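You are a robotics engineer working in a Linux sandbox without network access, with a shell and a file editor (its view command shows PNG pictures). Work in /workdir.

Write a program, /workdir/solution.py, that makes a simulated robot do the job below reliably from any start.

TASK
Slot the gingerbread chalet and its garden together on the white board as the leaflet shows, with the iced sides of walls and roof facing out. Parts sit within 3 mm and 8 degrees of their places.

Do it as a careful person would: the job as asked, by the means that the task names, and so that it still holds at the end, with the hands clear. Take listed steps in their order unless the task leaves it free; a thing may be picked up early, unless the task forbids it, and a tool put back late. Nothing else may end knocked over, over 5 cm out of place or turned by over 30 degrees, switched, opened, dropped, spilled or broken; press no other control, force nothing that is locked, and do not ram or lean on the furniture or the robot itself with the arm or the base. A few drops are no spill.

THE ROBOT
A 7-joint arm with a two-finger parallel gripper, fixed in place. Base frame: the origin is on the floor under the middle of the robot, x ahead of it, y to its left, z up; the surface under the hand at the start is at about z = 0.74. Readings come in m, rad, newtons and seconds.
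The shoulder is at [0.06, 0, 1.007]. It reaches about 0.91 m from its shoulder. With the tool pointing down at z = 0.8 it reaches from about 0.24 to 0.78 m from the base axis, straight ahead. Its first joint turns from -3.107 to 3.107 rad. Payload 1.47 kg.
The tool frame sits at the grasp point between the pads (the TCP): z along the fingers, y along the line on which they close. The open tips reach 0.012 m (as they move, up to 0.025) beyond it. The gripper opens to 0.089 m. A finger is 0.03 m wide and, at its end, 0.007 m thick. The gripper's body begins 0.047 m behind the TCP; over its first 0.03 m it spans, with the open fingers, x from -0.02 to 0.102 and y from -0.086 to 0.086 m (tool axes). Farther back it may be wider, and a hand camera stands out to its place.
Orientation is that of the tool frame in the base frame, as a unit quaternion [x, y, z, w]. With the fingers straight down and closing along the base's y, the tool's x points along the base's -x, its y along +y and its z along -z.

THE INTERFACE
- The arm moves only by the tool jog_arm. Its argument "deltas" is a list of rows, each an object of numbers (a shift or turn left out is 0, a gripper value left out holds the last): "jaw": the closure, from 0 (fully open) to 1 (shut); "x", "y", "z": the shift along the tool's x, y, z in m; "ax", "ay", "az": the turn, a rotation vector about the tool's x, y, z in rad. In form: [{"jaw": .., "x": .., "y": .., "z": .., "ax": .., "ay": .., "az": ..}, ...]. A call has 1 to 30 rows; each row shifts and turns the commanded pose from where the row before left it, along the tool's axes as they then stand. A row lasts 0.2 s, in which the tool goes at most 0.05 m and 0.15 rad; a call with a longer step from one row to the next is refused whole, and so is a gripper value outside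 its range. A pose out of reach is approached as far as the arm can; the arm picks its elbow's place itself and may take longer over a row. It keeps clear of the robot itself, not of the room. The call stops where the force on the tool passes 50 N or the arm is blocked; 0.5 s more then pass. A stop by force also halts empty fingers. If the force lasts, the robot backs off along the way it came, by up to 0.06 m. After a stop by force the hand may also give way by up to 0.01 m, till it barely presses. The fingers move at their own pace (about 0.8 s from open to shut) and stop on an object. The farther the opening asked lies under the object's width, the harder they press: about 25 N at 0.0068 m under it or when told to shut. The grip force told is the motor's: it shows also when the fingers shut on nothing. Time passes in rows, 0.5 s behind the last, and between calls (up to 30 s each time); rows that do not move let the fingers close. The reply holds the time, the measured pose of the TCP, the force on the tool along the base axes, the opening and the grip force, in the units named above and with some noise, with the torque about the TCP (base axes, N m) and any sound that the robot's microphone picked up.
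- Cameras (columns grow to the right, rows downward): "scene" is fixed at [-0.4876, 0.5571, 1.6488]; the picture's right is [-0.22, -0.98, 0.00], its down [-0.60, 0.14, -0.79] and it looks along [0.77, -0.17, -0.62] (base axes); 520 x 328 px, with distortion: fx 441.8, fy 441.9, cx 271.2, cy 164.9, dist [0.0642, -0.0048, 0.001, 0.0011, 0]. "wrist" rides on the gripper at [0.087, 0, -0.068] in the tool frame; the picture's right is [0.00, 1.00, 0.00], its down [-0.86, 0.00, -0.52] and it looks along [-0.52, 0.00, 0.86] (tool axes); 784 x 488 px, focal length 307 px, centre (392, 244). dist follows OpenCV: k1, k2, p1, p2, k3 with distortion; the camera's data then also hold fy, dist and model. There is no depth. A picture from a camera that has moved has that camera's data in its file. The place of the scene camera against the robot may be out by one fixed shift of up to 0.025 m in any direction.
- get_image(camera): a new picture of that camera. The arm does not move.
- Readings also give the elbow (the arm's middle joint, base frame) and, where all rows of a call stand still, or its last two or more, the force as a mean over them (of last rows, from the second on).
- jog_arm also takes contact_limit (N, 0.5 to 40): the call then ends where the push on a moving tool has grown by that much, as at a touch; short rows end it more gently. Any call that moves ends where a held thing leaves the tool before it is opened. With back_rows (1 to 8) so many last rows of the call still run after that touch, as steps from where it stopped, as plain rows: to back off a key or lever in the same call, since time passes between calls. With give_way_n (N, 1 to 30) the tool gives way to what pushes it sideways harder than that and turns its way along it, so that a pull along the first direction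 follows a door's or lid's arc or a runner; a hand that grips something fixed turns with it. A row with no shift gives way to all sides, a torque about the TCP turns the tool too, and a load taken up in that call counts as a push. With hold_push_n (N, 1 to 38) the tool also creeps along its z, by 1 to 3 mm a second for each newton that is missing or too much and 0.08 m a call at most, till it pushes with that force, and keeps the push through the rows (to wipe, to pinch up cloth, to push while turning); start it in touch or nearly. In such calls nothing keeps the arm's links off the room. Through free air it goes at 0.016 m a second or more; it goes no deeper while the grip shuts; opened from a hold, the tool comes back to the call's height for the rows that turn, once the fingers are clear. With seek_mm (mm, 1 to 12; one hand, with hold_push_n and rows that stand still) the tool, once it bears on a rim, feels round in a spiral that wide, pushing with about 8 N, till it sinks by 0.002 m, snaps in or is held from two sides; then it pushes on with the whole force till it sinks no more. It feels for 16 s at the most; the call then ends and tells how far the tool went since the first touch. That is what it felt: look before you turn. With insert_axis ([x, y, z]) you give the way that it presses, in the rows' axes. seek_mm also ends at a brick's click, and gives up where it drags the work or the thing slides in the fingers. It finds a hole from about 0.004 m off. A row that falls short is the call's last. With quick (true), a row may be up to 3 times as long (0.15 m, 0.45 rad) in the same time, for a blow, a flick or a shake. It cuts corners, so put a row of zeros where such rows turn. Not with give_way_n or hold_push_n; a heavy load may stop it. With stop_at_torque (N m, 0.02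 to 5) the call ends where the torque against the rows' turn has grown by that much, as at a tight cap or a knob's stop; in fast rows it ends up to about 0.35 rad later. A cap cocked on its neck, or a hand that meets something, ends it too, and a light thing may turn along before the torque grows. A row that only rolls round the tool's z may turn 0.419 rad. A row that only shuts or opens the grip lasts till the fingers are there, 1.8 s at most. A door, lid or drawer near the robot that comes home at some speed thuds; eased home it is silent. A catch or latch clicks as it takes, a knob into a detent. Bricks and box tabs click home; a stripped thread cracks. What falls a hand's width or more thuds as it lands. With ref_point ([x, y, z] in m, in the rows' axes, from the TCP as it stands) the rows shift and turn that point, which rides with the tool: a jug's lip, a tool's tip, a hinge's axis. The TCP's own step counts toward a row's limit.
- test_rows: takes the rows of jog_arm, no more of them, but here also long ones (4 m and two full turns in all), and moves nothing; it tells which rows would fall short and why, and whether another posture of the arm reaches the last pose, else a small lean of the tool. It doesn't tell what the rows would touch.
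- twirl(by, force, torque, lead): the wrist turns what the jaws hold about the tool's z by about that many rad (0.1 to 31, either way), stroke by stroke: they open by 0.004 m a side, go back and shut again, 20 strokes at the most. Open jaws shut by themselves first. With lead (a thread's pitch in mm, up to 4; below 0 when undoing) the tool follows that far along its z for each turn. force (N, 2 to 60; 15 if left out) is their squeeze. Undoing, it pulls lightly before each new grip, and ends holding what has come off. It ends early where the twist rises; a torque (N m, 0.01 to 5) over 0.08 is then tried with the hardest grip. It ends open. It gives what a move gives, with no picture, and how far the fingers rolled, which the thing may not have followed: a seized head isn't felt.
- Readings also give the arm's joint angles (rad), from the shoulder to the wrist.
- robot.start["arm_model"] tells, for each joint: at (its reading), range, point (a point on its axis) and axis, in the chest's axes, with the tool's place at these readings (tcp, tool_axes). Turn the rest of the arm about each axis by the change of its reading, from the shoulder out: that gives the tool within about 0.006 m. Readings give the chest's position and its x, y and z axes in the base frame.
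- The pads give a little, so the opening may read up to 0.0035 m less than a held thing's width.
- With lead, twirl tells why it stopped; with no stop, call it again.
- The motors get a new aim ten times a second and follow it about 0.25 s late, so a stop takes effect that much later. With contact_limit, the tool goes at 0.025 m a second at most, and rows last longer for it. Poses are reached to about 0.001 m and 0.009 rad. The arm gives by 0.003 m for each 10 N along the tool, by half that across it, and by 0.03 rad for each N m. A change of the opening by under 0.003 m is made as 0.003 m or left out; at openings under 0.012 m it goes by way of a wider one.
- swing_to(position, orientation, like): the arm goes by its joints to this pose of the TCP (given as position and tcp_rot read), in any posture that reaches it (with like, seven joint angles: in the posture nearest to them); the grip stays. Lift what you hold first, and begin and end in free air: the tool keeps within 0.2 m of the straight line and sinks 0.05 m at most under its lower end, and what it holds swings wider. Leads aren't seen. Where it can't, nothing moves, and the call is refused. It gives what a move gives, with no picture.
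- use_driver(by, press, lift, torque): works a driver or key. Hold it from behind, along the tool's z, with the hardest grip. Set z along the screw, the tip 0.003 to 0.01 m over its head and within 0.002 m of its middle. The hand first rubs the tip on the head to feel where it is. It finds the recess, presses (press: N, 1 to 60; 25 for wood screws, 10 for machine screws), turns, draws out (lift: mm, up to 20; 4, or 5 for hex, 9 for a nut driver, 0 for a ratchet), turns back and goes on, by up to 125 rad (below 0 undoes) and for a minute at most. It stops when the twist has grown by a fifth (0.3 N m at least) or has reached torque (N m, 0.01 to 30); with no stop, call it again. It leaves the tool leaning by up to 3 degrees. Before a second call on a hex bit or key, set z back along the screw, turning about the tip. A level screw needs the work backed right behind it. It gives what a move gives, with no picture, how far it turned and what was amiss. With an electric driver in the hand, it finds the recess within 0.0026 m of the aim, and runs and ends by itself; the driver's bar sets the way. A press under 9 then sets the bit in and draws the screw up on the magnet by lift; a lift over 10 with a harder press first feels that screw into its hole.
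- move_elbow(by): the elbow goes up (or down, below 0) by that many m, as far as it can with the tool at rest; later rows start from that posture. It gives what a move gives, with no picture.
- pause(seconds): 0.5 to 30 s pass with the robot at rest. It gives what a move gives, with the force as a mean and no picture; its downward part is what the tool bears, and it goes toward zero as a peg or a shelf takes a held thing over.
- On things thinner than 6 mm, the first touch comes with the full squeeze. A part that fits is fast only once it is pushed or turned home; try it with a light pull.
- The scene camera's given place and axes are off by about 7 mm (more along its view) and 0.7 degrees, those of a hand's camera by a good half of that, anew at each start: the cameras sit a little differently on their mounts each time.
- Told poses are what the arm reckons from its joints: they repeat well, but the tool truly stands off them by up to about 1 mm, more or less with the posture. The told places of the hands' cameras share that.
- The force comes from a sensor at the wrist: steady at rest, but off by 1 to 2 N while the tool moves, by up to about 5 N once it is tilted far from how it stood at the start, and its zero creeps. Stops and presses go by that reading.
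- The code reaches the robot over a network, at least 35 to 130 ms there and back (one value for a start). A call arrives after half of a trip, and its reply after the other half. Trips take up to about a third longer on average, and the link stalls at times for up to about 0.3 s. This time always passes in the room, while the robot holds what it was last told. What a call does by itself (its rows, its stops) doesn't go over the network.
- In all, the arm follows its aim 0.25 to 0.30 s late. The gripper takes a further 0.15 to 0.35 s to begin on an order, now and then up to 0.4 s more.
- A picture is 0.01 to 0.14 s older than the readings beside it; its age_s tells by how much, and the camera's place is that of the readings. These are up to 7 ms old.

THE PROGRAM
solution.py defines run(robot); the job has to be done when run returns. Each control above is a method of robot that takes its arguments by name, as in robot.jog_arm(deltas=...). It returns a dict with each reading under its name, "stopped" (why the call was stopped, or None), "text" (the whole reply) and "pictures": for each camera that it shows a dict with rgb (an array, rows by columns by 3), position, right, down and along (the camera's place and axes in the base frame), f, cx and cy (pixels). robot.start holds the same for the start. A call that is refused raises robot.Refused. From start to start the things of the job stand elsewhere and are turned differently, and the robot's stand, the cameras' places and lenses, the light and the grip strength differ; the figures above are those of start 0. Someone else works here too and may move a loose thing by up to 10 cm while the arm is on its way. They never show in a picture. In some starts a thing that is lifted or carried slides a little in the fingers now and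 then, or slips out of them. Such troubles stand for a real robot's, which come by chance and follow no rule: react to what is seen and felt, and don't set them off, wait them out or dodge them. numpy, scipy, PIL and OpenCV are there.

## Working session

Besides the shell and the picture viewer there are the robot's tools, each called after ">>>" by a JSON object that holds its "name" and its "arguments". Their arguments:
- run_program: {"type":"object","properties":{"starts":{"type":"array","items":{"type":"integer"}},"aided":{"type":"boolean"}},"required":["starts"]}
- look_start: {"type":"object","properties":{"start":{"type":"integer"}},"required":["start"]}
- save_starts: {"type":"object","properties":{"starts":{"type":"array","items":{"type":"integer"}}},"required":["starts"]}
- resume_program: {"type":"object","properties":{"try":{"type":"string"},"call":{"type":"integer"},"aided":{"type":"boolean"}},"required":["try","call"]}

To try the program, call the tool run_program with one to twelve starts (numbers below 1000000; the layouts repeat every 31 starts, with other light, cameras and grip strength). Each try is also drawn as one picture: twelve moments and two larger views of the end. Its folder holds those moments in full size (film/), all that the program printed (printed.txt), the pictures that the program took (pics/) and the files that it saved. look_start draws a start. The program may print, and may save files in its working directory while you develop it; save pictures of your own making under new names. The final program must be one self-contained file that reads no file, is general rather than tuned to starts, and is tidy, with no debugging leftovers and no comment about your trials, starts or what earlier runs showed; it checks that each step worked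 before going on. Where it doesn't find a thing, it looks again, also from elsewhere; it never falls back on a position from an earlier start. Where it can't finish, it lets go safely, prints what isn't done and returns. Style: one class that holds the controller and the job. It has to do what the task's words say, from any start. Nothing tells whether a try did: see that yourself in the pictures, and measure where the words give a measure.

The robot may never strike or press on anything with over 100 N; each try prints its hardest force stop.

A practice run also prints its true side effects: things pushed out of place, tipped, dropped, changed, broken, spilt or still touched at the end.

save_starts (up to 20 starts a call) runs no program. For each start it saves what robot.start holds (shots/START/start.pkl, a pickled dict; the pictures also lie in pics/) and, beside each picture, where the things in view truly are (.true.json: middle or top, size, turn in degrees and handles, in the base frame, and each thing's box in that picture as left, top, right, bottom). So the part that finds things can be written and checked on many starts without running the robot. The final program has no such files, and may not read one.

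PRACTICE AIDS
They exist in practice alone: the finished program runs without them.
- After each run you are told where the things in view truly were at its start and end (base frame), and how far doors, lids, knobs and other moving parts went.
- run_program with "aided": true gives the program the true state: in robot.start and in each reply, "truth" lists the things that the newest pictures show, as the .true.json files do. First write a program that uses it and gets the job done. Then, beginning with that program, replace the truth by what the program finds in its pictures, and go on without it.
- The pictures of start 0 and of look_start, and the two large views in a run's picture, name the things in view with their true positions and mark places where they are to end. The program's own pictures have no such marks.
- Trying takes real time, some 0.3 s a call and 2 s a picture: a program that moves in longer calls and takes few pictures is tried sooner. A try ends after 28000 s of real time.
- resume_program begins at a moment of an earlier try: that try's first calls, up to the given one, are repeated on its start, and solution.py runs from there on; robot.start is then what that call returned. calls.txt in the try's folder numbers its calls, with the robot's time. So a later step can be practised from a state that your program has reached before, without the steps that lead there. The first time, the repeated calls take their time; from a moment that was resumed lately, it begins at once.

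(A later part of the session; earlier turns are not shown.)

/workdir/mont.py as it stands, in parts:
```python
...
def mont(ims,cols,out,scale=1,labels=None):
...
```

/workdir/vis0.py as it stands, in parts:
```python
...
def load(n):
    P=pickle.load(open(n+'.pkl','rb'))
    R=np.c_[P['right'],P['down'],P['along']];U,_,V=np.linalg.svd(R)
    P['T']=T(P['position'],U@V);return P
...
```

View /workdir/v/a.png

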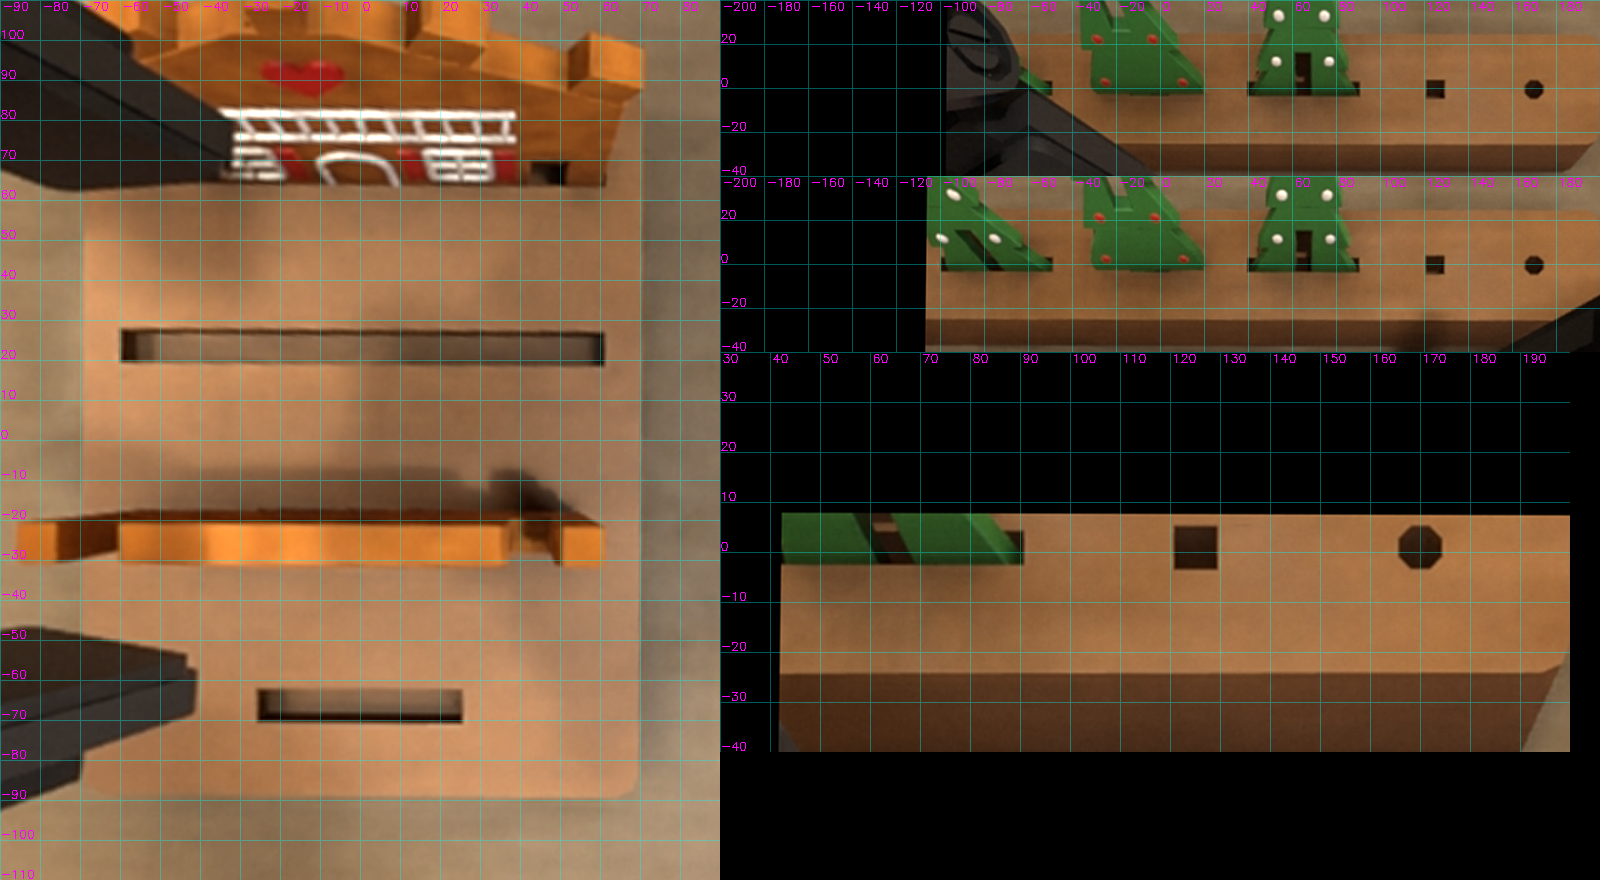

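View /workdir/v/b.png

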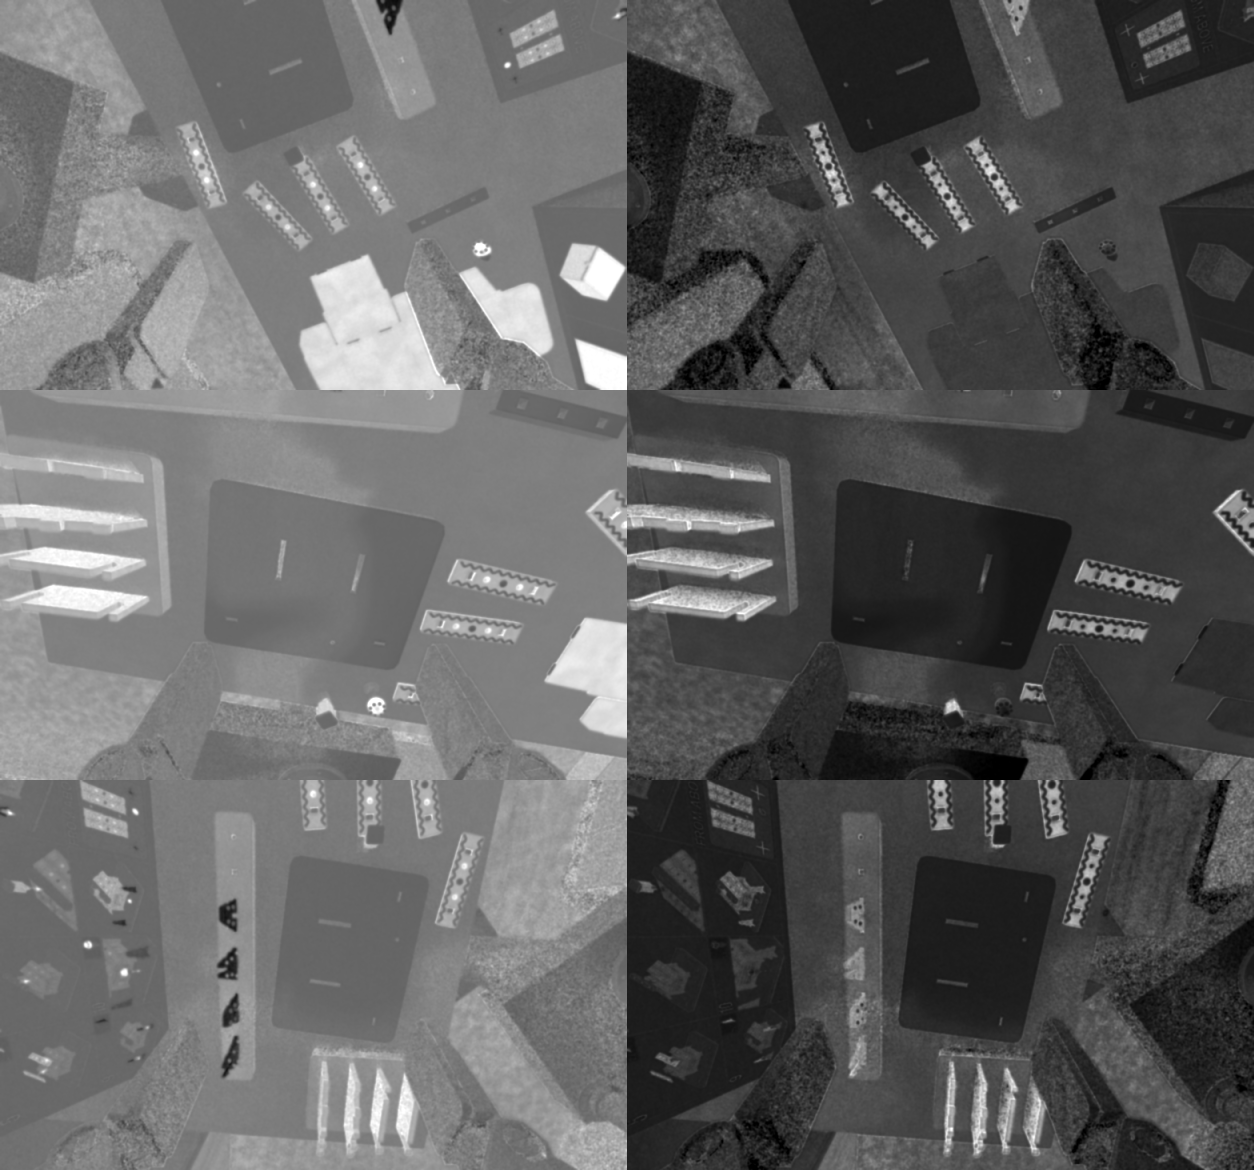

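```bash
cd /workdir && ls && cat src/00_geom.py
```

```text
B1.npy
base.py
cal0.py
dev.py
e1.py
e2.py
e3.py
e4.py
e5.py
e6.py
e7.py
e8.py
m2.py
m3.py
m4.py
meas.py
mk.sh
mont.py
pics
runs
shots
solution.py
src
start0
tab.py
v
vis0.py
x1.npy
"""Builds the gingerbread chalet and its garden on the white board.

Every part is known by its shape.  The wrist camera is calibrated on the board; parts are found by
colour and measured by fitting their edges.  Before each insertion the held part and the house are
measured in one picture.  Lengths are in metres, except in the drawings of the parts (millimetres).
"""
import itertools
from types import SimpleNamespace as Record

import cv2
import numpy as np
from scipy.spatial.transform import Rotation

MM = 1e-3
PI = np.pi
UP = np.array([0.0, 0.0, 1.0])


def rot(*vector):
    return Rotation.from_rotvec(np.ravel(vector)).as_matrix()


def rotvec(R):
    return Rotation.from_matrix(R[:3, :3]).as_rotvec()


def pose(p=(0, 0, 0), R=None):
    M = np.eye(4)
    M[:3, 3] = p
    if R is not None:
        M[:3, :3] = R
    return M


def twist(x):
    return pose(x[:3], rot(x[3:]))


def untwist(M):
    return np.r_[M[:3, 3], rotvec(M)]


def inv(M):
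    return pose(-M[:3, :3].T @ M[:3, 3], M[:3, :3].T)


def apply(M, points):
    return np.asarray(points) @ M[:3, :3].T + M[:3, 3]


def shifted(M, shift):
    return pose(M[:3, 3] + shift, M[:3, :3])


def norm(v):
    return np.linalg.norm(v, axis=-1)


def unit(v):
    return v / np.maximum(norm(v), 1e-12)[..., None]


def wrap(angle):
    return (angle + PI) % (2 * PI) - PI


def downward(heading):
    """Tool axes with the fingers down and the camera looking toward the heading."""
    return rot(0, 0, heading) @ np.diag([-1.0, 1.0, -1.0])


def rect(cx, cy, w, h):
    return [(cx - w / 2, cy - h / 2), (cx + w / 2, cy - h / 2), (cx + w / 2, cy + h / 2), (cx - w / 2, cy + h / 2)]


def octagon(cx, cy, across):
    r = across / 2 / np.cos(PI / 8)
    return [(cx + r * np.cos(a), cy + r * np.sin(a)) for a in (np.arange(8) + 0.5) * PI / 4]


def mirrored(half):
    """A counter-clockwise outline from its right half, given from the bottom up."""
    return list(half) + [(-x, y) for x, y in reversed(half)]


def inside(points, a, b):
    """Even-odd test of 2-D points against the closed rings made of the segments a-b."""
    x, y = points[:, :1], points[:, 1:2]
    straddle = (a[:, 1] > y) != (b[:, 1] > y)
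    rise = np.where(b[:, 1] == a[:, 1], 1.0, b[:, 1] - a[:, 1])
    return (straddle & (x < a[:, 0] + (y - a[:, 1]) * (b[:, 0] - a[:, 0]) / rise)).sum(1) % 2 == 1


def prism(outline, lo, hi, colour, holes=(), upright=False):
    """An outline in x-y drawn out along z, or an upright one in x-z drawn out along y."""
    rings = [np.array(outline) * MM] + [np.array(h)[::-1] * MM for h in holes]
    return Record(a=np.vstack(rings), b=np.vstack([np.roll(r, -1, 0) for r in rings]),
                  before=np.vstack([np.roll(r, 1, 0) for r in rings]), lo=lo * MM, hi=hi * MM, colour=colour,
                  axes=rot(PI / 2, 0, 0) if upright else np.eye(3))


def blocked(solid, eye, points):
    """Which of the points the prism hides from the eye."""
    e, p = eye @ solid.axes, points @ solid.axes
    d = e - p
    lo = np.r_[solid.a.min(0), solid.lo]
    hi = np.r_[solid.a.max(0), solid.hi]
    d = np.where(np.abs(d) < 1e-9, 1e-9, d)
    t0, t1 = (lo - p) / d, (hi - p) / d
    enter, leave = np.maximum(np.minimum(t0, t1).max(1), 0), np.minimum(np.maximum(t0, t1).min(1), 1)
    hit = enter < leave
    k = np.flatnonzero(hit)
    if len(k):
        s = p[k, :2] + (enter[k, None] + 1e-6) * d[k, :2]
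        r = (leave[k] - enter[k])[:, None] * d[k, :2]
        side, q = solid.b - solid.a, solid.a[None] - s[:, None]
        den = r[:, None, 0] * side[:, 1] - r[:, None, 1] * side[:, 0]
        den = np.where(np.abs(den) < 1e-15, 1e-15, den)
        t = (q[..., 0] * side[:, 1] - q[..., 1] * side[:, 0]) / den
        u = (q[..., 0] * r[:, None, 1] - q[..., 1] * r[:, None, 0]) / den
        hit[k] = ((t > 0) & (t < 1) & (u >= 0) & (u <= 1)).any(1) | inside(s, solid.a, solid.b)
    return hit


def prism_edges(solid, step):
    """Rows of point, direction and the normals of the two faces that meet there."""
    rows = []

    def line(p, q, n1, n2):
        length = norm(q - p)
        count = int(round(length / step + 0.1))
        for t in (np.arange(count) + 0.5) / max(count, 1):
            rows.append([p + t * (q - p), (q - p) / length, n1, n2])

    for o, a, b in zip(solid.before, solid.a, solid.b):
        out, last = (np.r_[unit(np.array([v[1], -v[0]])), 0] for v in (b - a, a - o))
        line(np.r_[a, solid.hi], np.r_[b, solid.hi], UP, out)
        line(np.r_[b, solid.lo], np.r_[a, solid.lo], -UP, out)
        if out @ last < 0.95:
            line(np.r_[a, solid.lo], np.r_[a, solid.hi], last, out)
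    return np.array(rows) @ solid.axes.T


def prism_faces(solid, step):
    """Rows of point and normal, spread over the faces."""
    lo, hi = solid.a.min(0), solid.a.max(0)
    spread = [l + (h - l) * (np.arange(n) + 0.5) / n for l, h in zip(np.r_[lo, solid.lo], np.r_[hi, solid.hi])
              for n in [max(1, int(round((h - l) / step)))]]
    grid = np.array(list(itertools.product(*spread[:2])))
    rows = [[np.r_[g, w], n] for g in grid[inside(grid, solid.a, solid.b)]
            for w, n in ((solid.hi, UP), (solid.lo, -UP))]
    for a, b in zip(solid.a, solid.b):
        count = int(round(norm(b - a) / step))
        out = np.r_[unit(np.array([b[1] - a[1], a[0] - b[0]])), 0]
        rows += [[np.r_[a + (i + 0.5) / count * (b - a), w], out] for i in range(count) for w in spread[2]]
    return np.array(rows) @ solid.axes.T


def shape(solids, step=2.0, profile=None, **facts):
    """A part made of prisms; a turned part also has a profile of (radius, height) for its outline."""
    faces = [prism_faces(s, 2 * step * MM) for s in solids]
    corners = np.vstack([np.c_[s.a, np.full(len(s.a), w)] @ s.axes.T for s in solids for w in (s.lo, s.hi)])
    return Record(solids=solids, edges=np.vstack([prism_edges(s, step * MM) for s in solids]),
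                  faces=np.vstack(faces), colours=np.concatenate([[s.colour] * len(f) for s, f in zip(solids, faces)]),
                  corners=corners, middle=(corners.min(0) + corners.max(0)) / 2,
                  profile=None if profile is None else np.array(profile) * MM, **facts)


GINGER, WHITE, GREEN, RED, WOOD = range(5)
PITCH = np.radians(28.0)
PEGS = [np.array([53.0, 59.7]), np.array([24.7, 74.8])]
HOUSE_Y, WALL_X, GABLE_Y, RIDGE_Z = 25.0, 46.0, 42.0, 83.0


def roof_peg(foot):
    down, out = np.array([np.cos(PITCH), -np.sin(PITCH)]), np.array([np.sin(PITCH), np.cos(PITCH)])
    return [tuple(foot + u * down + v * out) for u, v in ((6, 0), (6, 8), (5, 9), (-5, 9), (-6, 8), (-6, 0))]


FIR_SIDE = [(25, 0), (25, 4), (15, 23), (19.5, 23), (10.7, 43), (14.5, 43), (8.2, 64)]
TOADSTOOL = [(3, -9), (4, -8), (4, 0), (7, 0.5), (7.2, 4), (6.4, 13), (9.5, 14.2), (11.8, 16.4), (12.9, 19.5),
             (12.6, 23), (10.8, 26.2), (7.6, 28.7), (3.8, 29.8), (0, 30)]
SHAPES = dict(
    board=shape([prism(mirrored([(118, -100), (126.5, -96.5), (130, -88), (130, 88), (126.5, 96.5), (118, 100)]),
                       -16, 0, WHITE,
                       holes=[rect(s * WALL_X, HOUSE_Y, 8.5, 50.5) for s in (-1, 1)]
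                       + [rect(s * 97, -62, 16.5, 6.5) for s in (-1, 1)] + [octagon(36, -72, 8.5)])], step=3.5),
    wall=shape([prism(mirrored([(24, -9), (25, -8), (25, 0), (56, 0), (56, 52), (48, 52), (46.4, 49.5), (46.4, 26),
                                (37.6, 26), (37.6, 49.5), (36, 52)]), -4, 4, GINGER, upright=True)]),
    gable=shape([prism(mirrored([(40, 0), (41.6, 2.5), (41.6, 26), (50.4, 26), (50.4, 2.5), (52, 0), (60, 0), (60, 56)]
                                + roof_peg(PEGS[0]) + roof_peg(PEGS[1])
                                + [(9.3, RIDGE_Z), (4, RIDGE_Z), (4, 91), (3, 92)]), -4, 4, GINGER, upright=True)]),
    plank=shape([prism(rect(0, 0, 130, 30.7), 0, 8, GINGER, holes=[rect(s * GABLE_Y, 0, 9.3, 12.5) for s in (-1, 1)])]),
    beam=shape([prism(rect(0, 0, 130, 18), 0, 13, WHITE,
                      holes=[rect(s * GABLE_Y, 0, 9.3, 8.5) for s in (-1, 1)] + [rect(0, 0, 8.5, 8.5)])]),
    red_fir=shape([prism(mirrored([(7, -9), (8, -8), (8, 0)] + FIR_SIDE + [(5, 64), (3.4, 61.5), (3.4, 32)]),
                         -3, 3, GREEN, upright=True)], step=1.5),
    white_fir=shape([prism([(3.4, 32), (3.4, 2.5), (5, 0)] + mirrored(FIR_SIDE) + [(-5, 0), (-3.4, 2.5), (-3.4, 32)],
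                           -3, 3, GREEN, upright=True)], step=1.5),
    chimney=shape([prism(rect(0, 0, 19.5, 19.5), 0, 25, GINGER), prism(rect(0, 0, 21, 21), 25, 29, WHITE),
                   prism(rect(0, 0, 8, 8), -9, 0, GINGER)], step=1.2),
    toadstool=shape([prism(octagon(0, 0, 7), -9, 0, WHITE), prism(octagon(0, 0, 11.5), 0, 14, WHITE),
                     prism(octagon(0, 0, 21), 16, 25, RED), prism(octagon(0, 0, 13), 25, 28, RED)],
                    step=1.5, profile=TOADSTOOL))


def outline_of_turned(profile, eye):
    """Points, directions and normals where the sight lines graze a turned shape."""
    rows = []
    for a, b in zip(profile[:-1], profile[1:]):
        nr, nz = unit(np.array([b[1] - a[1], a[0] - b[0]]))
        count = max(2, int(norm(b - a) / (0.7 * MM)))
        for r, z in a + (np.arange(count)[:, None] + 0.5) / count * (b - a):
            c = (nr * r - nz * (eye[2] - z)) / (nr * norm(eye[:2]) + 1e-12)
            for s in (-1, 1) if abs(c) < 1 else ():
                phi = np.arctan2(eye[1], eye[0]) + s * np.arccos(c)
                out = np.array([np.cos(phi), np.sin(phi), 0])
                p, n = r * out + z * UP, nr * out + nz * UP
                rows.append([p, unit(np.cross(n, eye - p)), n])
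    return np.array(rows).reshape(-1, 3, 3)
```

```bash
cd /workdir && cat src/10_motion.py && cat e8.py && cat dev.py && cat mont.py && cat cal0.py
```

```text
SHOULDER = np.array([0.06, 0.0, 1.007])
FULL = 0.089
TABLE_GUESS = 0.74
ICING_LAYOUT = None


def tip_length(opening):
    """How far the fingertips reach beyond the TCP."""
    return np.interp(opening, [0, 0.008, 0.018, 0.031, 0.045, 0.06, 0.075, FULL],
                     [0.0248, 0.0254, 0.0256, 0.0252, 0.0238, 0.0214, 0.0177, 0.0127])


def azimuth(p):
    return np.arctan2(p[1] - SHOULDER[1], p[0] - SHOULDER[0])


def polar(az, radius, z):
    return np.array([SHOULDER[0] + radius * np.cos(az), SHOULDER[1] + radius * np.sin(az), z])


def lean_and_heading(R):
    """Splits tool axes into a lean (rotation vector) and the heading of the upright tool."""
    axis = np.cross(-UP, R[:3, 2])
    lean = unit(axis) * np.arctan2(norm(axis), -R[2, 2])
    x = rot(-lean) @ R[:3, 0]
    return lean, np.arctan2(-x[1], -x[0])


def winding(M):
    """The heading counted from the outward direction; the last joint is centred at pi."""
    return (lean_and_heading(M)[1] - azimuth(M[:3, 3])) % (2 * PI)


def stretch(M):
    """Distance from the shoulder to the wrist at this tool pose; the arm is straight at 0.65."""
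    flange = M[:3, 3] - 0.247 * M[:3, 2] - SHOULDER
    along = flange @ M[:3, 2]
    return np.hypot(along, norm(flange - along * M[:3, 2]) - 0.076)


class Trouble(Exception):
    """A step did not work out."""


class ChaletBuilder:
    def __init__(self, robot):
        self.robot = robot
        self.note(robot.start)
        self.aim = self.tool.copy()
        self.asked = self.opening
        self.mount = inv(self.tool) @ self.told_camera(robot.start["pictures"]["wrist"])
        self.mount_error = np.eye(4)
        self.table = TABLE_GUESS
        self.white = np.ones(3)
        self.things = []
        self.held = None

    # ------------------------------------------------------------------ moving

    def note(self, reply):
        self.reply = reply
        self.tool = pose(reply["position"], Rotation.from_quat(reply["tcp_rot"]).as_matrix())
        self.opening, self.squeeze = reply["opening"], reply["finger_force"]
        self.force = np.array(reply.get("mean force", reply["ft_force"]))
        self.joints = np.array(reply["joint angles"])

    def rows(self, path, step, turn):
        """Rows that lead from the commanded pose through the poses of the path, and where each ends."""
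        rows, ends, at = [], [], self.aim
        for goal in path:
            shift, spin = goal[:3, 3] - at[:3, 3], rotvec(inv(at) @ goal)
            count = max(1, int(np.ceil(max(norm(shift) / step, norm(spin) / turn) - 1e-6)))
            for _ in range(count):
                rows.append(dict(zip(("x", "y", "z", "ax", "ay", "az"),
                                     map(float, np.r_[shift @ at[:3, :3], spin] / count))))
                at = pose(at[:3, 3] + shift / count, at[:3, :3] @ rot(spin / count))
                ends.append(at)
        return rows, ends

    def move(self, *path, step=0.04, turn=0.14, limit=None, settle=0, jaw=None):
        """Follows the path; False if a touch, a lost part or the arm's reach ended it early."""
        rows, ends = self.rows(path, step, turn)
        rows, ends = rows + [{}] * settle, ends + ends[-1:] * settle
        if jaw is not None:
            rows[0] = dict(rows[0], jaw=float(np.clip(1 - jaw / FULL, 0, 1)))
            self.asked = jaw
        options = {} if limit is None else dict(contact_limit=float(limit))
        for first in range(0, len(rows), 30):
            self.note(self.robot.jog_arm(deltas=rows[first:first + 30], **options))
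            self.aim = ends[first:first + 30][-1]
            if self.reply["stopped"] or "out of reach" in self.reply["text"]:
                self.log('EARLY', self.reply["stopped"], [l for l in self.reply["text"].split('\n') if 'reach' in l])  #DEV
                self.aim = self.tool.copy()
                return False
        return True

    def set_jaw(self, opening):
        self.asked = opening
        self.note(self.robot.jog_arm(deltas=[dict(jaw=float(np.clip(1 - opening / FULL, 0, 1)))]))

    def rest(self):
        self.note(self.robot.pause(seconds=0.5))

    def trim(self, goal, tolerance=0.35 * MM, rounds=6):
        """Corrects the command until the measured pose is on the goal, across the tool above all."""
        for _ in range(rounds):
            error = untwist(inv(self.tool) @ goal)
            if norm(error[:2]) < tolerance and abs(error[2]) < 3 * tolerance and norm(error[3:]) < 0.007:
                return
            error[:3] *= 0.75 if norm(error[:3]) < 2 * MM else 1.0
            error[3:] *= np.abs(error[3:]) > 0.003
            if not self.move(self.aim @ twist(error), step=0.01):
                return

    def route(self, goal, height):
        """Up, round the robot at the given height and down; the last joint never passes its stop."""
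        start = self.aim
        (lean0, _), (lean1, _) = lean_and_heading(start), lean_and_heading(goal)
        turn0, turn1 = winding(start), winding(goal)
        if abs(self.joints[6]) > PI / 2:
            turn0 = PI - self.joints[6] + wrap(turn0 - PI + self.joints[6])
        if min(turn1, 2 * PI - turn1) < 0.25:
            turn1 = wrap(turn1) + 2 * PI * (turn0 > PI)
        a, b = ([azimuth(M[:3, 3]), norm((M[:3, 3] - SHOULDER)[:2]), max(M[2, 3], height), turn, *lean]
                for M, turn, lean in ((start, turn0, lean0), (goal, turn1, lean1)))
        a, b = np.array(a), np.array(b)
        d = b - a
        count = int(np.ceil(max(np.hypot(d[0] * max(a[1], b[1]), norm(d[1:3])) / 0.039,
                                (abs(d[0] + d[3]) + norm(d[4:])) / 0.135, 1)))
        path = [pose(polar(*s[:3]), rot(s[4:]) @ downward(s[0] + s[3]))
                for s in a + np.linspace(0, 1, count + 1)[:, None] * d]
        return path + [goal]

    def take_posture(self):
        """Brings the arm to its plain posture, elbow up, with the camera on the far side."""
        here = self.tool[:3, 3]
        self.move(shifted(self.aim, UP * max(0.0, self.table + 0.33 - here[2])))
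        az = azimuth(here)
        goal = pose(polar(az, 0.42, self.table + 0.33), downward(az + PI))
        self.note(self.robot.swing_to(position=goal[:3, 3].tolist(),
                                      orientation=Rotation.from_matrix(goal[:3, :3]).as_quat().tolist(),
                                      like=[float(az), 0.0, 0.0, 1.8, 0.0, 1.4, 0.0]))
        self.aim = goal

    def viewpoint(self, point, distance, turn, tilt):
        """The tool pose from which the camera looks at the point; tilt 0 keeps the tool upright."""
        R = downward(azimuth(point) + turn) @ rot(0, tilt, 0)
        return pose(point - distance * R @ self.mount[:3, 2] - R @ self.mount[:3, 3], R)

    @staticmethod
    def told_camera(picture):
        u, _, v = np.linalg.svd(np.c_[picture["right"], picture["down"], picture["along"]])
        return pose(picture["position"], u @ v)

    def log(self, *a):  #DEV
        with open('log.txt', 'a') as f:  #DEV
            print(self.reply['t'], *[np.round(x, 2) if isinstance(x, (np.ndarray, float)) else x for x in a], file=f)  #DEV

def run(robot):
    import pickle
    b=ChaletBuilder(robot)
    B=np.array(robot.start['truth'][0]['centre'])+[0,0,.008]
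    out=dict(truth=robot.start['truth'],mount=b.mount,pics=[])
    def pic():
        P=robot.get_image(camera='wrist')['pictures']['wrist'];out['pics'].append(dict(P,tool=b.tool,opening=b.opening));b.log(b.joints,b.tool[:3,3])
    b.take_posture()
    az=azimuth(B)
    V=[b.viewpoint(B,.30,PI,0.2),b.viewpoint(B,.24,1.5*PI,0.0),
       b.viewpoint(polar(az-.45,.52,.74),.40,1.5*PI,0.35),b.viewpoint(polar(az-.9,.48,.74),.40,1.5*PI,0.35),
       b.viewpoint(B,.24,.5*PI,0.45),b.viewpoint(polar(az+.05,.55,.74),.40,.5*PI,0.35),b.viewpoint(polar(az+.55,.52,.74),.40,.5*PI,0.35)]
    for M in V:
        b.move(*b.route(M,0.9),settle=2);pic()
    pickle.dump(out,open('survey.pkl','wb'))
import pickle,sys
exec(open('/workdir/src/00_geom.py').read())
np.set_printoptions(precision=2,suppress=True,linewidth=170)
def overlay(P,C,bodies,s=2,gain=1.3):
    im=cv2.resize(np.clip(P['rgb'][...,::-1]*gain,0,255).astype(np.uint8),None,fx=s,fy=s,interpolation=cv2.INTER_CUBIC)
    for sh,M in bodies:
        eye=apply(inv(M),C[:3,3])
        if sh.profile is not None:
            E=outline_of_turned(sh.profile,eye);pts=E[:,0];o=pts+E[:,2]*1e-4
        else: pts=sh.edges[:,0];o=pts+(sh.edges[:,2]+sh.edges[:,3])*1e-4
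        ok=np.ones(len(pts),bool)
        for sh2,M2 in bodies:
            for so in sh2.solids: ok&=~blocked(so,apply(inv(M2),C[:3,3]),apply(inv(M2)@M,o))
        q=apply(inv(C)@M,pts[ok]);u=306.6*q[:,:2]/q[:,2:]+[392,244]
        for a in u: cv2.circle(im,tuple(np.round(((a+.5)*s-.5)*16).astype(int)),14,(255,255,0),-1,cv2.LINE_AA,4)
    return im
import sys,cv2,numpy as np
def mont(ims,cols,out,scale=1,labels=None):
    ims=[cv2.imread(i) if isinstance(i,str) else i for i in ims]
    ims=[cv2.resize(i,None,fx=scale,fy=scale,interpolation=cv2.INTER_AREA if scale<1 else cv2.INTER_CUBIC) for i in ims]
    h=max(i.shape[0] for i in ims);w=max(i.shape[1] for i in ims)
    rows=(len(ims)+cols-1)//cols
    M=np.zeros((rows*h,cols*w,3),np.uint8)
    for k,i in enumerate(ims):
        if i.ndim==2:i=cv2.cvtColor(i,cv2.COLOR_GRAY2BGR)
        i=i.copy()
        if labels: cv2.putText(i,str(labels[k]),(3,14),0,0.5,(0,255,255),1)
        M[k//cols*h:k//cols*h+i.shape[0],k%cols*w:k%cols*w+i.shape[1]]=i
    cv2.imwrite(out,M)
from vis0 import *
def sample_edges(segs,step=0.003):
    P=[];D=[]
    for a,b in segs:
        a=np.array(a,float)/1000;b=np.array(b,float)/1000;L=np.linalg.norm(b-a);n=max(1,int(L/step))
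        for t in (np.arange(n)+.5)/n: P.append(a+t*(b-a));D.append((b-a)/L)
    return np.array(P),np.array(D)
def find(P,Tc,X,D,w,sign=None):
    im=P.setdefault('g',cv2.GaussianBlur(P['rgb'].astype(np.float32).mean(2),(0,0),0.6))
    u=proj(Tc,X);t=proj(Tc,X+1e-4*D)-u;t/=np.linalg.norm(t,axis=1)[:,None];n=np.c_[-t[:,1],t[:,0]]
    s=np.arange(-w,w+.01,.5)
    q=(u[:,None]+s[None,:,None]*n[:,None]).astype(np.float32)
    pr=cv2.remap(im,q[...,0],q[...,1],cv2.INTER_CUBIC)
    g=(pr[:,2:]-pr[:,:-2])*sign
    k=np.clip(g.argmax(1),1,g.shape[1]-2);i=np.arange(len(k))
    a,b,c=g[i,k-1],g[i,k],g[i,k+1]
    off=s[k+1]+0.25*(a-c)/np.minimum(a-2*b+c,-1e-6)
    ok=(b>10)&(b>=a)&(b>=c)&(u[:,0]>8)&(u[:,0]<776)&(u[:,1]>8)&(u[:,1]<480)&(pr.min(1)>8)&~((u[:,1]>310)&((abs(abs(u[:,0]-382)-190)<90+(u[:,1]-310)*.3)))
    return u+off[:,None]*n,n,ok
def ring(p): return [((*p[i],0),(*p[(i+1)%len(p)],0)) for i in range(len(p))]
if __name__=='__main__':
    Ps=[load(f'runs/009_start1/cal{k}') for k in range(11)]
    segs=[((-115,-100,0),(115,-100,0)),((130,-85,0),(130,85,0)),((115,100,0),(-115,100,0)),((-130,85,0),(-130,-85,0))]
    X,D=sample_edges(segs)
    B0=T([.45,-.08,.756],rz(np.radians(-89)))
    x=np.zeros(12)
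    for w in (16,10,5,3,3):
        obs=[]
        for P in Ps:
            M=np.linalg.inv(B0@tw(x[6:]))@P['T']@tw(x[:6])
            u,n,ok=find(P,M,X,D,w,-1);obs.append((u[ok],n[ok],X[ok]))
        def res(x):
            return [((proj(np.linalg.inv(B0@tw(x[6:]))@P['T']@tw(x[:6]),Xo)-u)*n).sum(1) for P,(u,n,Xo) in zip(Ps,obs)]
        x=least_squares(lambda x:np.concatenate(res(x)),x,loss='cauchy',f_scale=w/6,x_scale=1e-3).x
        print(np.round(x*1000,2),[(len(r),round(float(np.median(abs(r))),2)) for r in res(x)])
    np.save('x1.npy',x)
    B=B0@tw(x[6:]);np.save('B1.npy',B)
    for P,(u,n,Xo) in zip(Ps,obs):
        f=lambda y:((proj(np.linalg.inv(B)@T(y[:3])@P['T']@tw(x[:6])@tw(np.r_[0,0,0,y[3:]]),Xo)-u)*n).sum(1)
        y=least_squares(lambda y:np.r_[f(y),y[:3]*300,y[3:]*300],np.zeros(6),loss='cauchy',f_scale=.4,x_scale=1e-3).x
        print(np.round(y*1000,2),np.median(abs(f(y))).round(3))
```

View /workdir/start0/pics/000_scene.png

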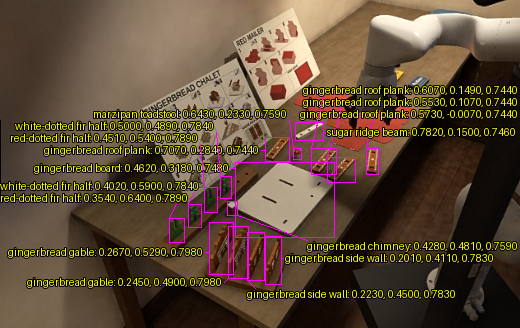

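```bash
cd /workdir && cat > t0.py <<'E'
import pickle,numpy as np,cv2
from mont import mont
d=pickle.load(open('runs/012_start8/survey.pkl','rb'))
for t in d['truth']: print({k:(np.round(v,4).tolist() if isinstance(v,(list,float)) else v) for k,v in t.items()})
print(d['pics'][0].keys())
mont([p['rgb'][...,::-1].copy() for p in d['pics'][:6]],2,'v/a.png',1)
E
python3 t0.py; ls runs runs/009_start1 runs/008_start1 runs/005_start1
```

```text
{'name': 'gingerbread board', 'centre': [0.394, 0.366, 0.748], 'size': [0.26, 0.2, 0.016], 'yaw': -48.0, 'tilt': 0, 'foot_top_z': [0.74, 0.756]}
{'name': 'gingerbread side wall', 'centre': [0.144, 0.444, 0.783], 'size': [0.112, 0.008, 0.061], 'yaw': -44.0, 'tilt': 0, 'foot_top_z': [0.753, 0.814]}
{'name': 'gingerbread gable', 'centre': [0.206, 0.509, 0.798], 'size': [0.125, 0.008, 0.092], 'yaw': -44.0, 'tilt': 0, 'foot_top_z': [0.752, 0.844]}
{'name': 'gingerbread side wall', 'centre': [0.175, 0.477, 0.783], 'size': [0.112, 0.008, 0.061], 'yaw': -44.0, 'tilt': 0, 'foot_top_z': [0.753, 0.814]}
{'name': 'gingerbread gable', 'centre': [0.237, 0.542, 0.798], 'size': [0.125, 0.008, 0.092], 'yaw': -44.0, 'tilt': 0, 'foot_top_z': [0.752, 0.844]}
{'name': 'gingerbread roof plank', 'centre': [0.373, 0.169, 0.744], 'size': [0.031, 0.13, 0.008], 'yaw': -141.0, 'tilt': 0, 'foot_top_z': [0.74, 0.748]}
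{'name': 'gingerbread roof plank', 'centre': [0.51, 0.138, 0.744], 'size': [0.031, 0.13, 0.008], 'yaw': -116.0, 'tilt': 0, 'foot_top_z': [0.74, 0.748]}
{'name': 'gingerbread roof plank', 'centre': [0.56, 0.194, 0.744], 'size': [0.031, 0.13, 0.008], 'yaw': 53.0, 'tilt': 0, 'foot_top_z': [0.74, 0.748]}
{'name': 'gingerbread roof plank', 'centre': [0.616, 0.25, 0.744], 'size': [0.031, 0.13, 0.008], 'yaw': 55.0, 'tilt': 0, 'foot_top_z': [0.74, 0.748]}
{'name': 'sugar ridge beam', 'centre': [0.756, 0.249, 0.746], 'size': [0.018, 0.13, 0.013], 'yaw': 139.0, 'tilt': 0, 'foot_top_z': [0.74, 0.753]}
{'name': 'red-dotted fir half', 'centre': [0.389, 0.595, 0.789], 'size': [0.05, 0.006, 0.073], 'yaw': -42.0, 'tilt': 0, 'foot_top_z': [0.753, 0.826]}
{'name': 'white-dotted fir half', 'centre': [0.44, 0.548, 0.784], 'size': [0.05, 0.006, 0.064], 'yaw': -42.0, 'tilt': 0, 'foot_top_z': [0.752, 0.816]}
{'name': 'red-dotted fir half', 'centre': [0.492, 0.501, 0.789], 'size': [0.05, 0.006, 0.073], 'yaw': -42.0, 'tilt': 0, 'foot_top_z': [0.753, 0.826]}
{'name': 'white-dotted fir half', 'centre': [0.544, 0.454, 0.784], 'size': [0.05, 0.006, 0.064], 'yaw': -42.0, 'tilt': 0, 'foot_top_z': [0.752, 0.816]}
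{'name': 'gingerbread chimney', 'centre': [0.5, 0.238, 0.759], 'size': [0.021, 0.021, 0.038], 'yaw': -41.0, 'tilt': 0, 'foot_top_z': [0.74, 0.778]}
{'name': 'marzipan toadstool', 'centre': [0.845, 0.208, 0.75], 'size': [0.026, 0.026, 0.039], 'yaw': -129.0, 'tilt': 73, 'foot_top_z': [0.727, 0.773]}
dict_keys(['position', 'right', 'down', 'along', 'f', 'cx', 'cy', 'age_s', 'rgb', 'tool', 'opening'])
runs:
002_start1
004_start1
005_start1
006_start1
007_start1
008_start1
009_start1
010_start1
010_start21
010_start29
011_start1
012_start14
012_start8

runs/005_start1:
beam.pkl
beam.png
board.pkl
board.png
calls.txt
chim.pkl
chim.png
film
film.png
fir1.pkl
fir1.png
fir2.pkl
fir2.png
leaf0.pkl
leaf0.png
leaf1.pkl
leaf1.png
leaf2.pkl
leaf2.png
leaf3.pkl
leaf3.png
leaf4.pkl
leaf4.png
leaf5.pkl
leaf5.png
pics
plank.pkl
plank.png
printed.txt
solution.py

runs/008_start1:
calls.txt
film
film.png
flat0.pkl
flat0.png
flat1.pkl
flat1.png
flat2.pkl
flat2.png
flat3.pkl
flat3.png
held0.pkl
held0.png
held1.pkl
held1.png
pics
pre0.pkl
pre0.png
pre1.pkl
pre1.png
printed.txt
solution.py

runs/009_start1:
cal0.pkl
cal0.png
cal1.pkl
cal1.png
cal10.pkl
cal10.png
cal2.pkl
cal2.png
cal3.pkl
cal3.png
cal4.pkl
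cal4.png
cal5.pkl
cal5.png
cal6.pkl
cal6.png
cal7.pkl
cal7.png
cal8.pkl
cal8.png
cal9.pkl
cal9.png
calls.txt
film
film.png
flat0.pkl
flat0.png
flat1.pkl
flat1.png
flat2.pkl
flat2.png
flat3.pkl
flat3.png
flat4.pkl
flat4.png
held0.pkl
held0.png
held1.pkl
held1.png
held2.pkl
held2.png
held3.pkl
held3.png
part11.pkl
part11.png
part12.pkl
part12.png
part13.pkl
part13.png
part14.pkl
part14.png
part15.pkl
part15.png
pics
printed.txt
solution.py
```

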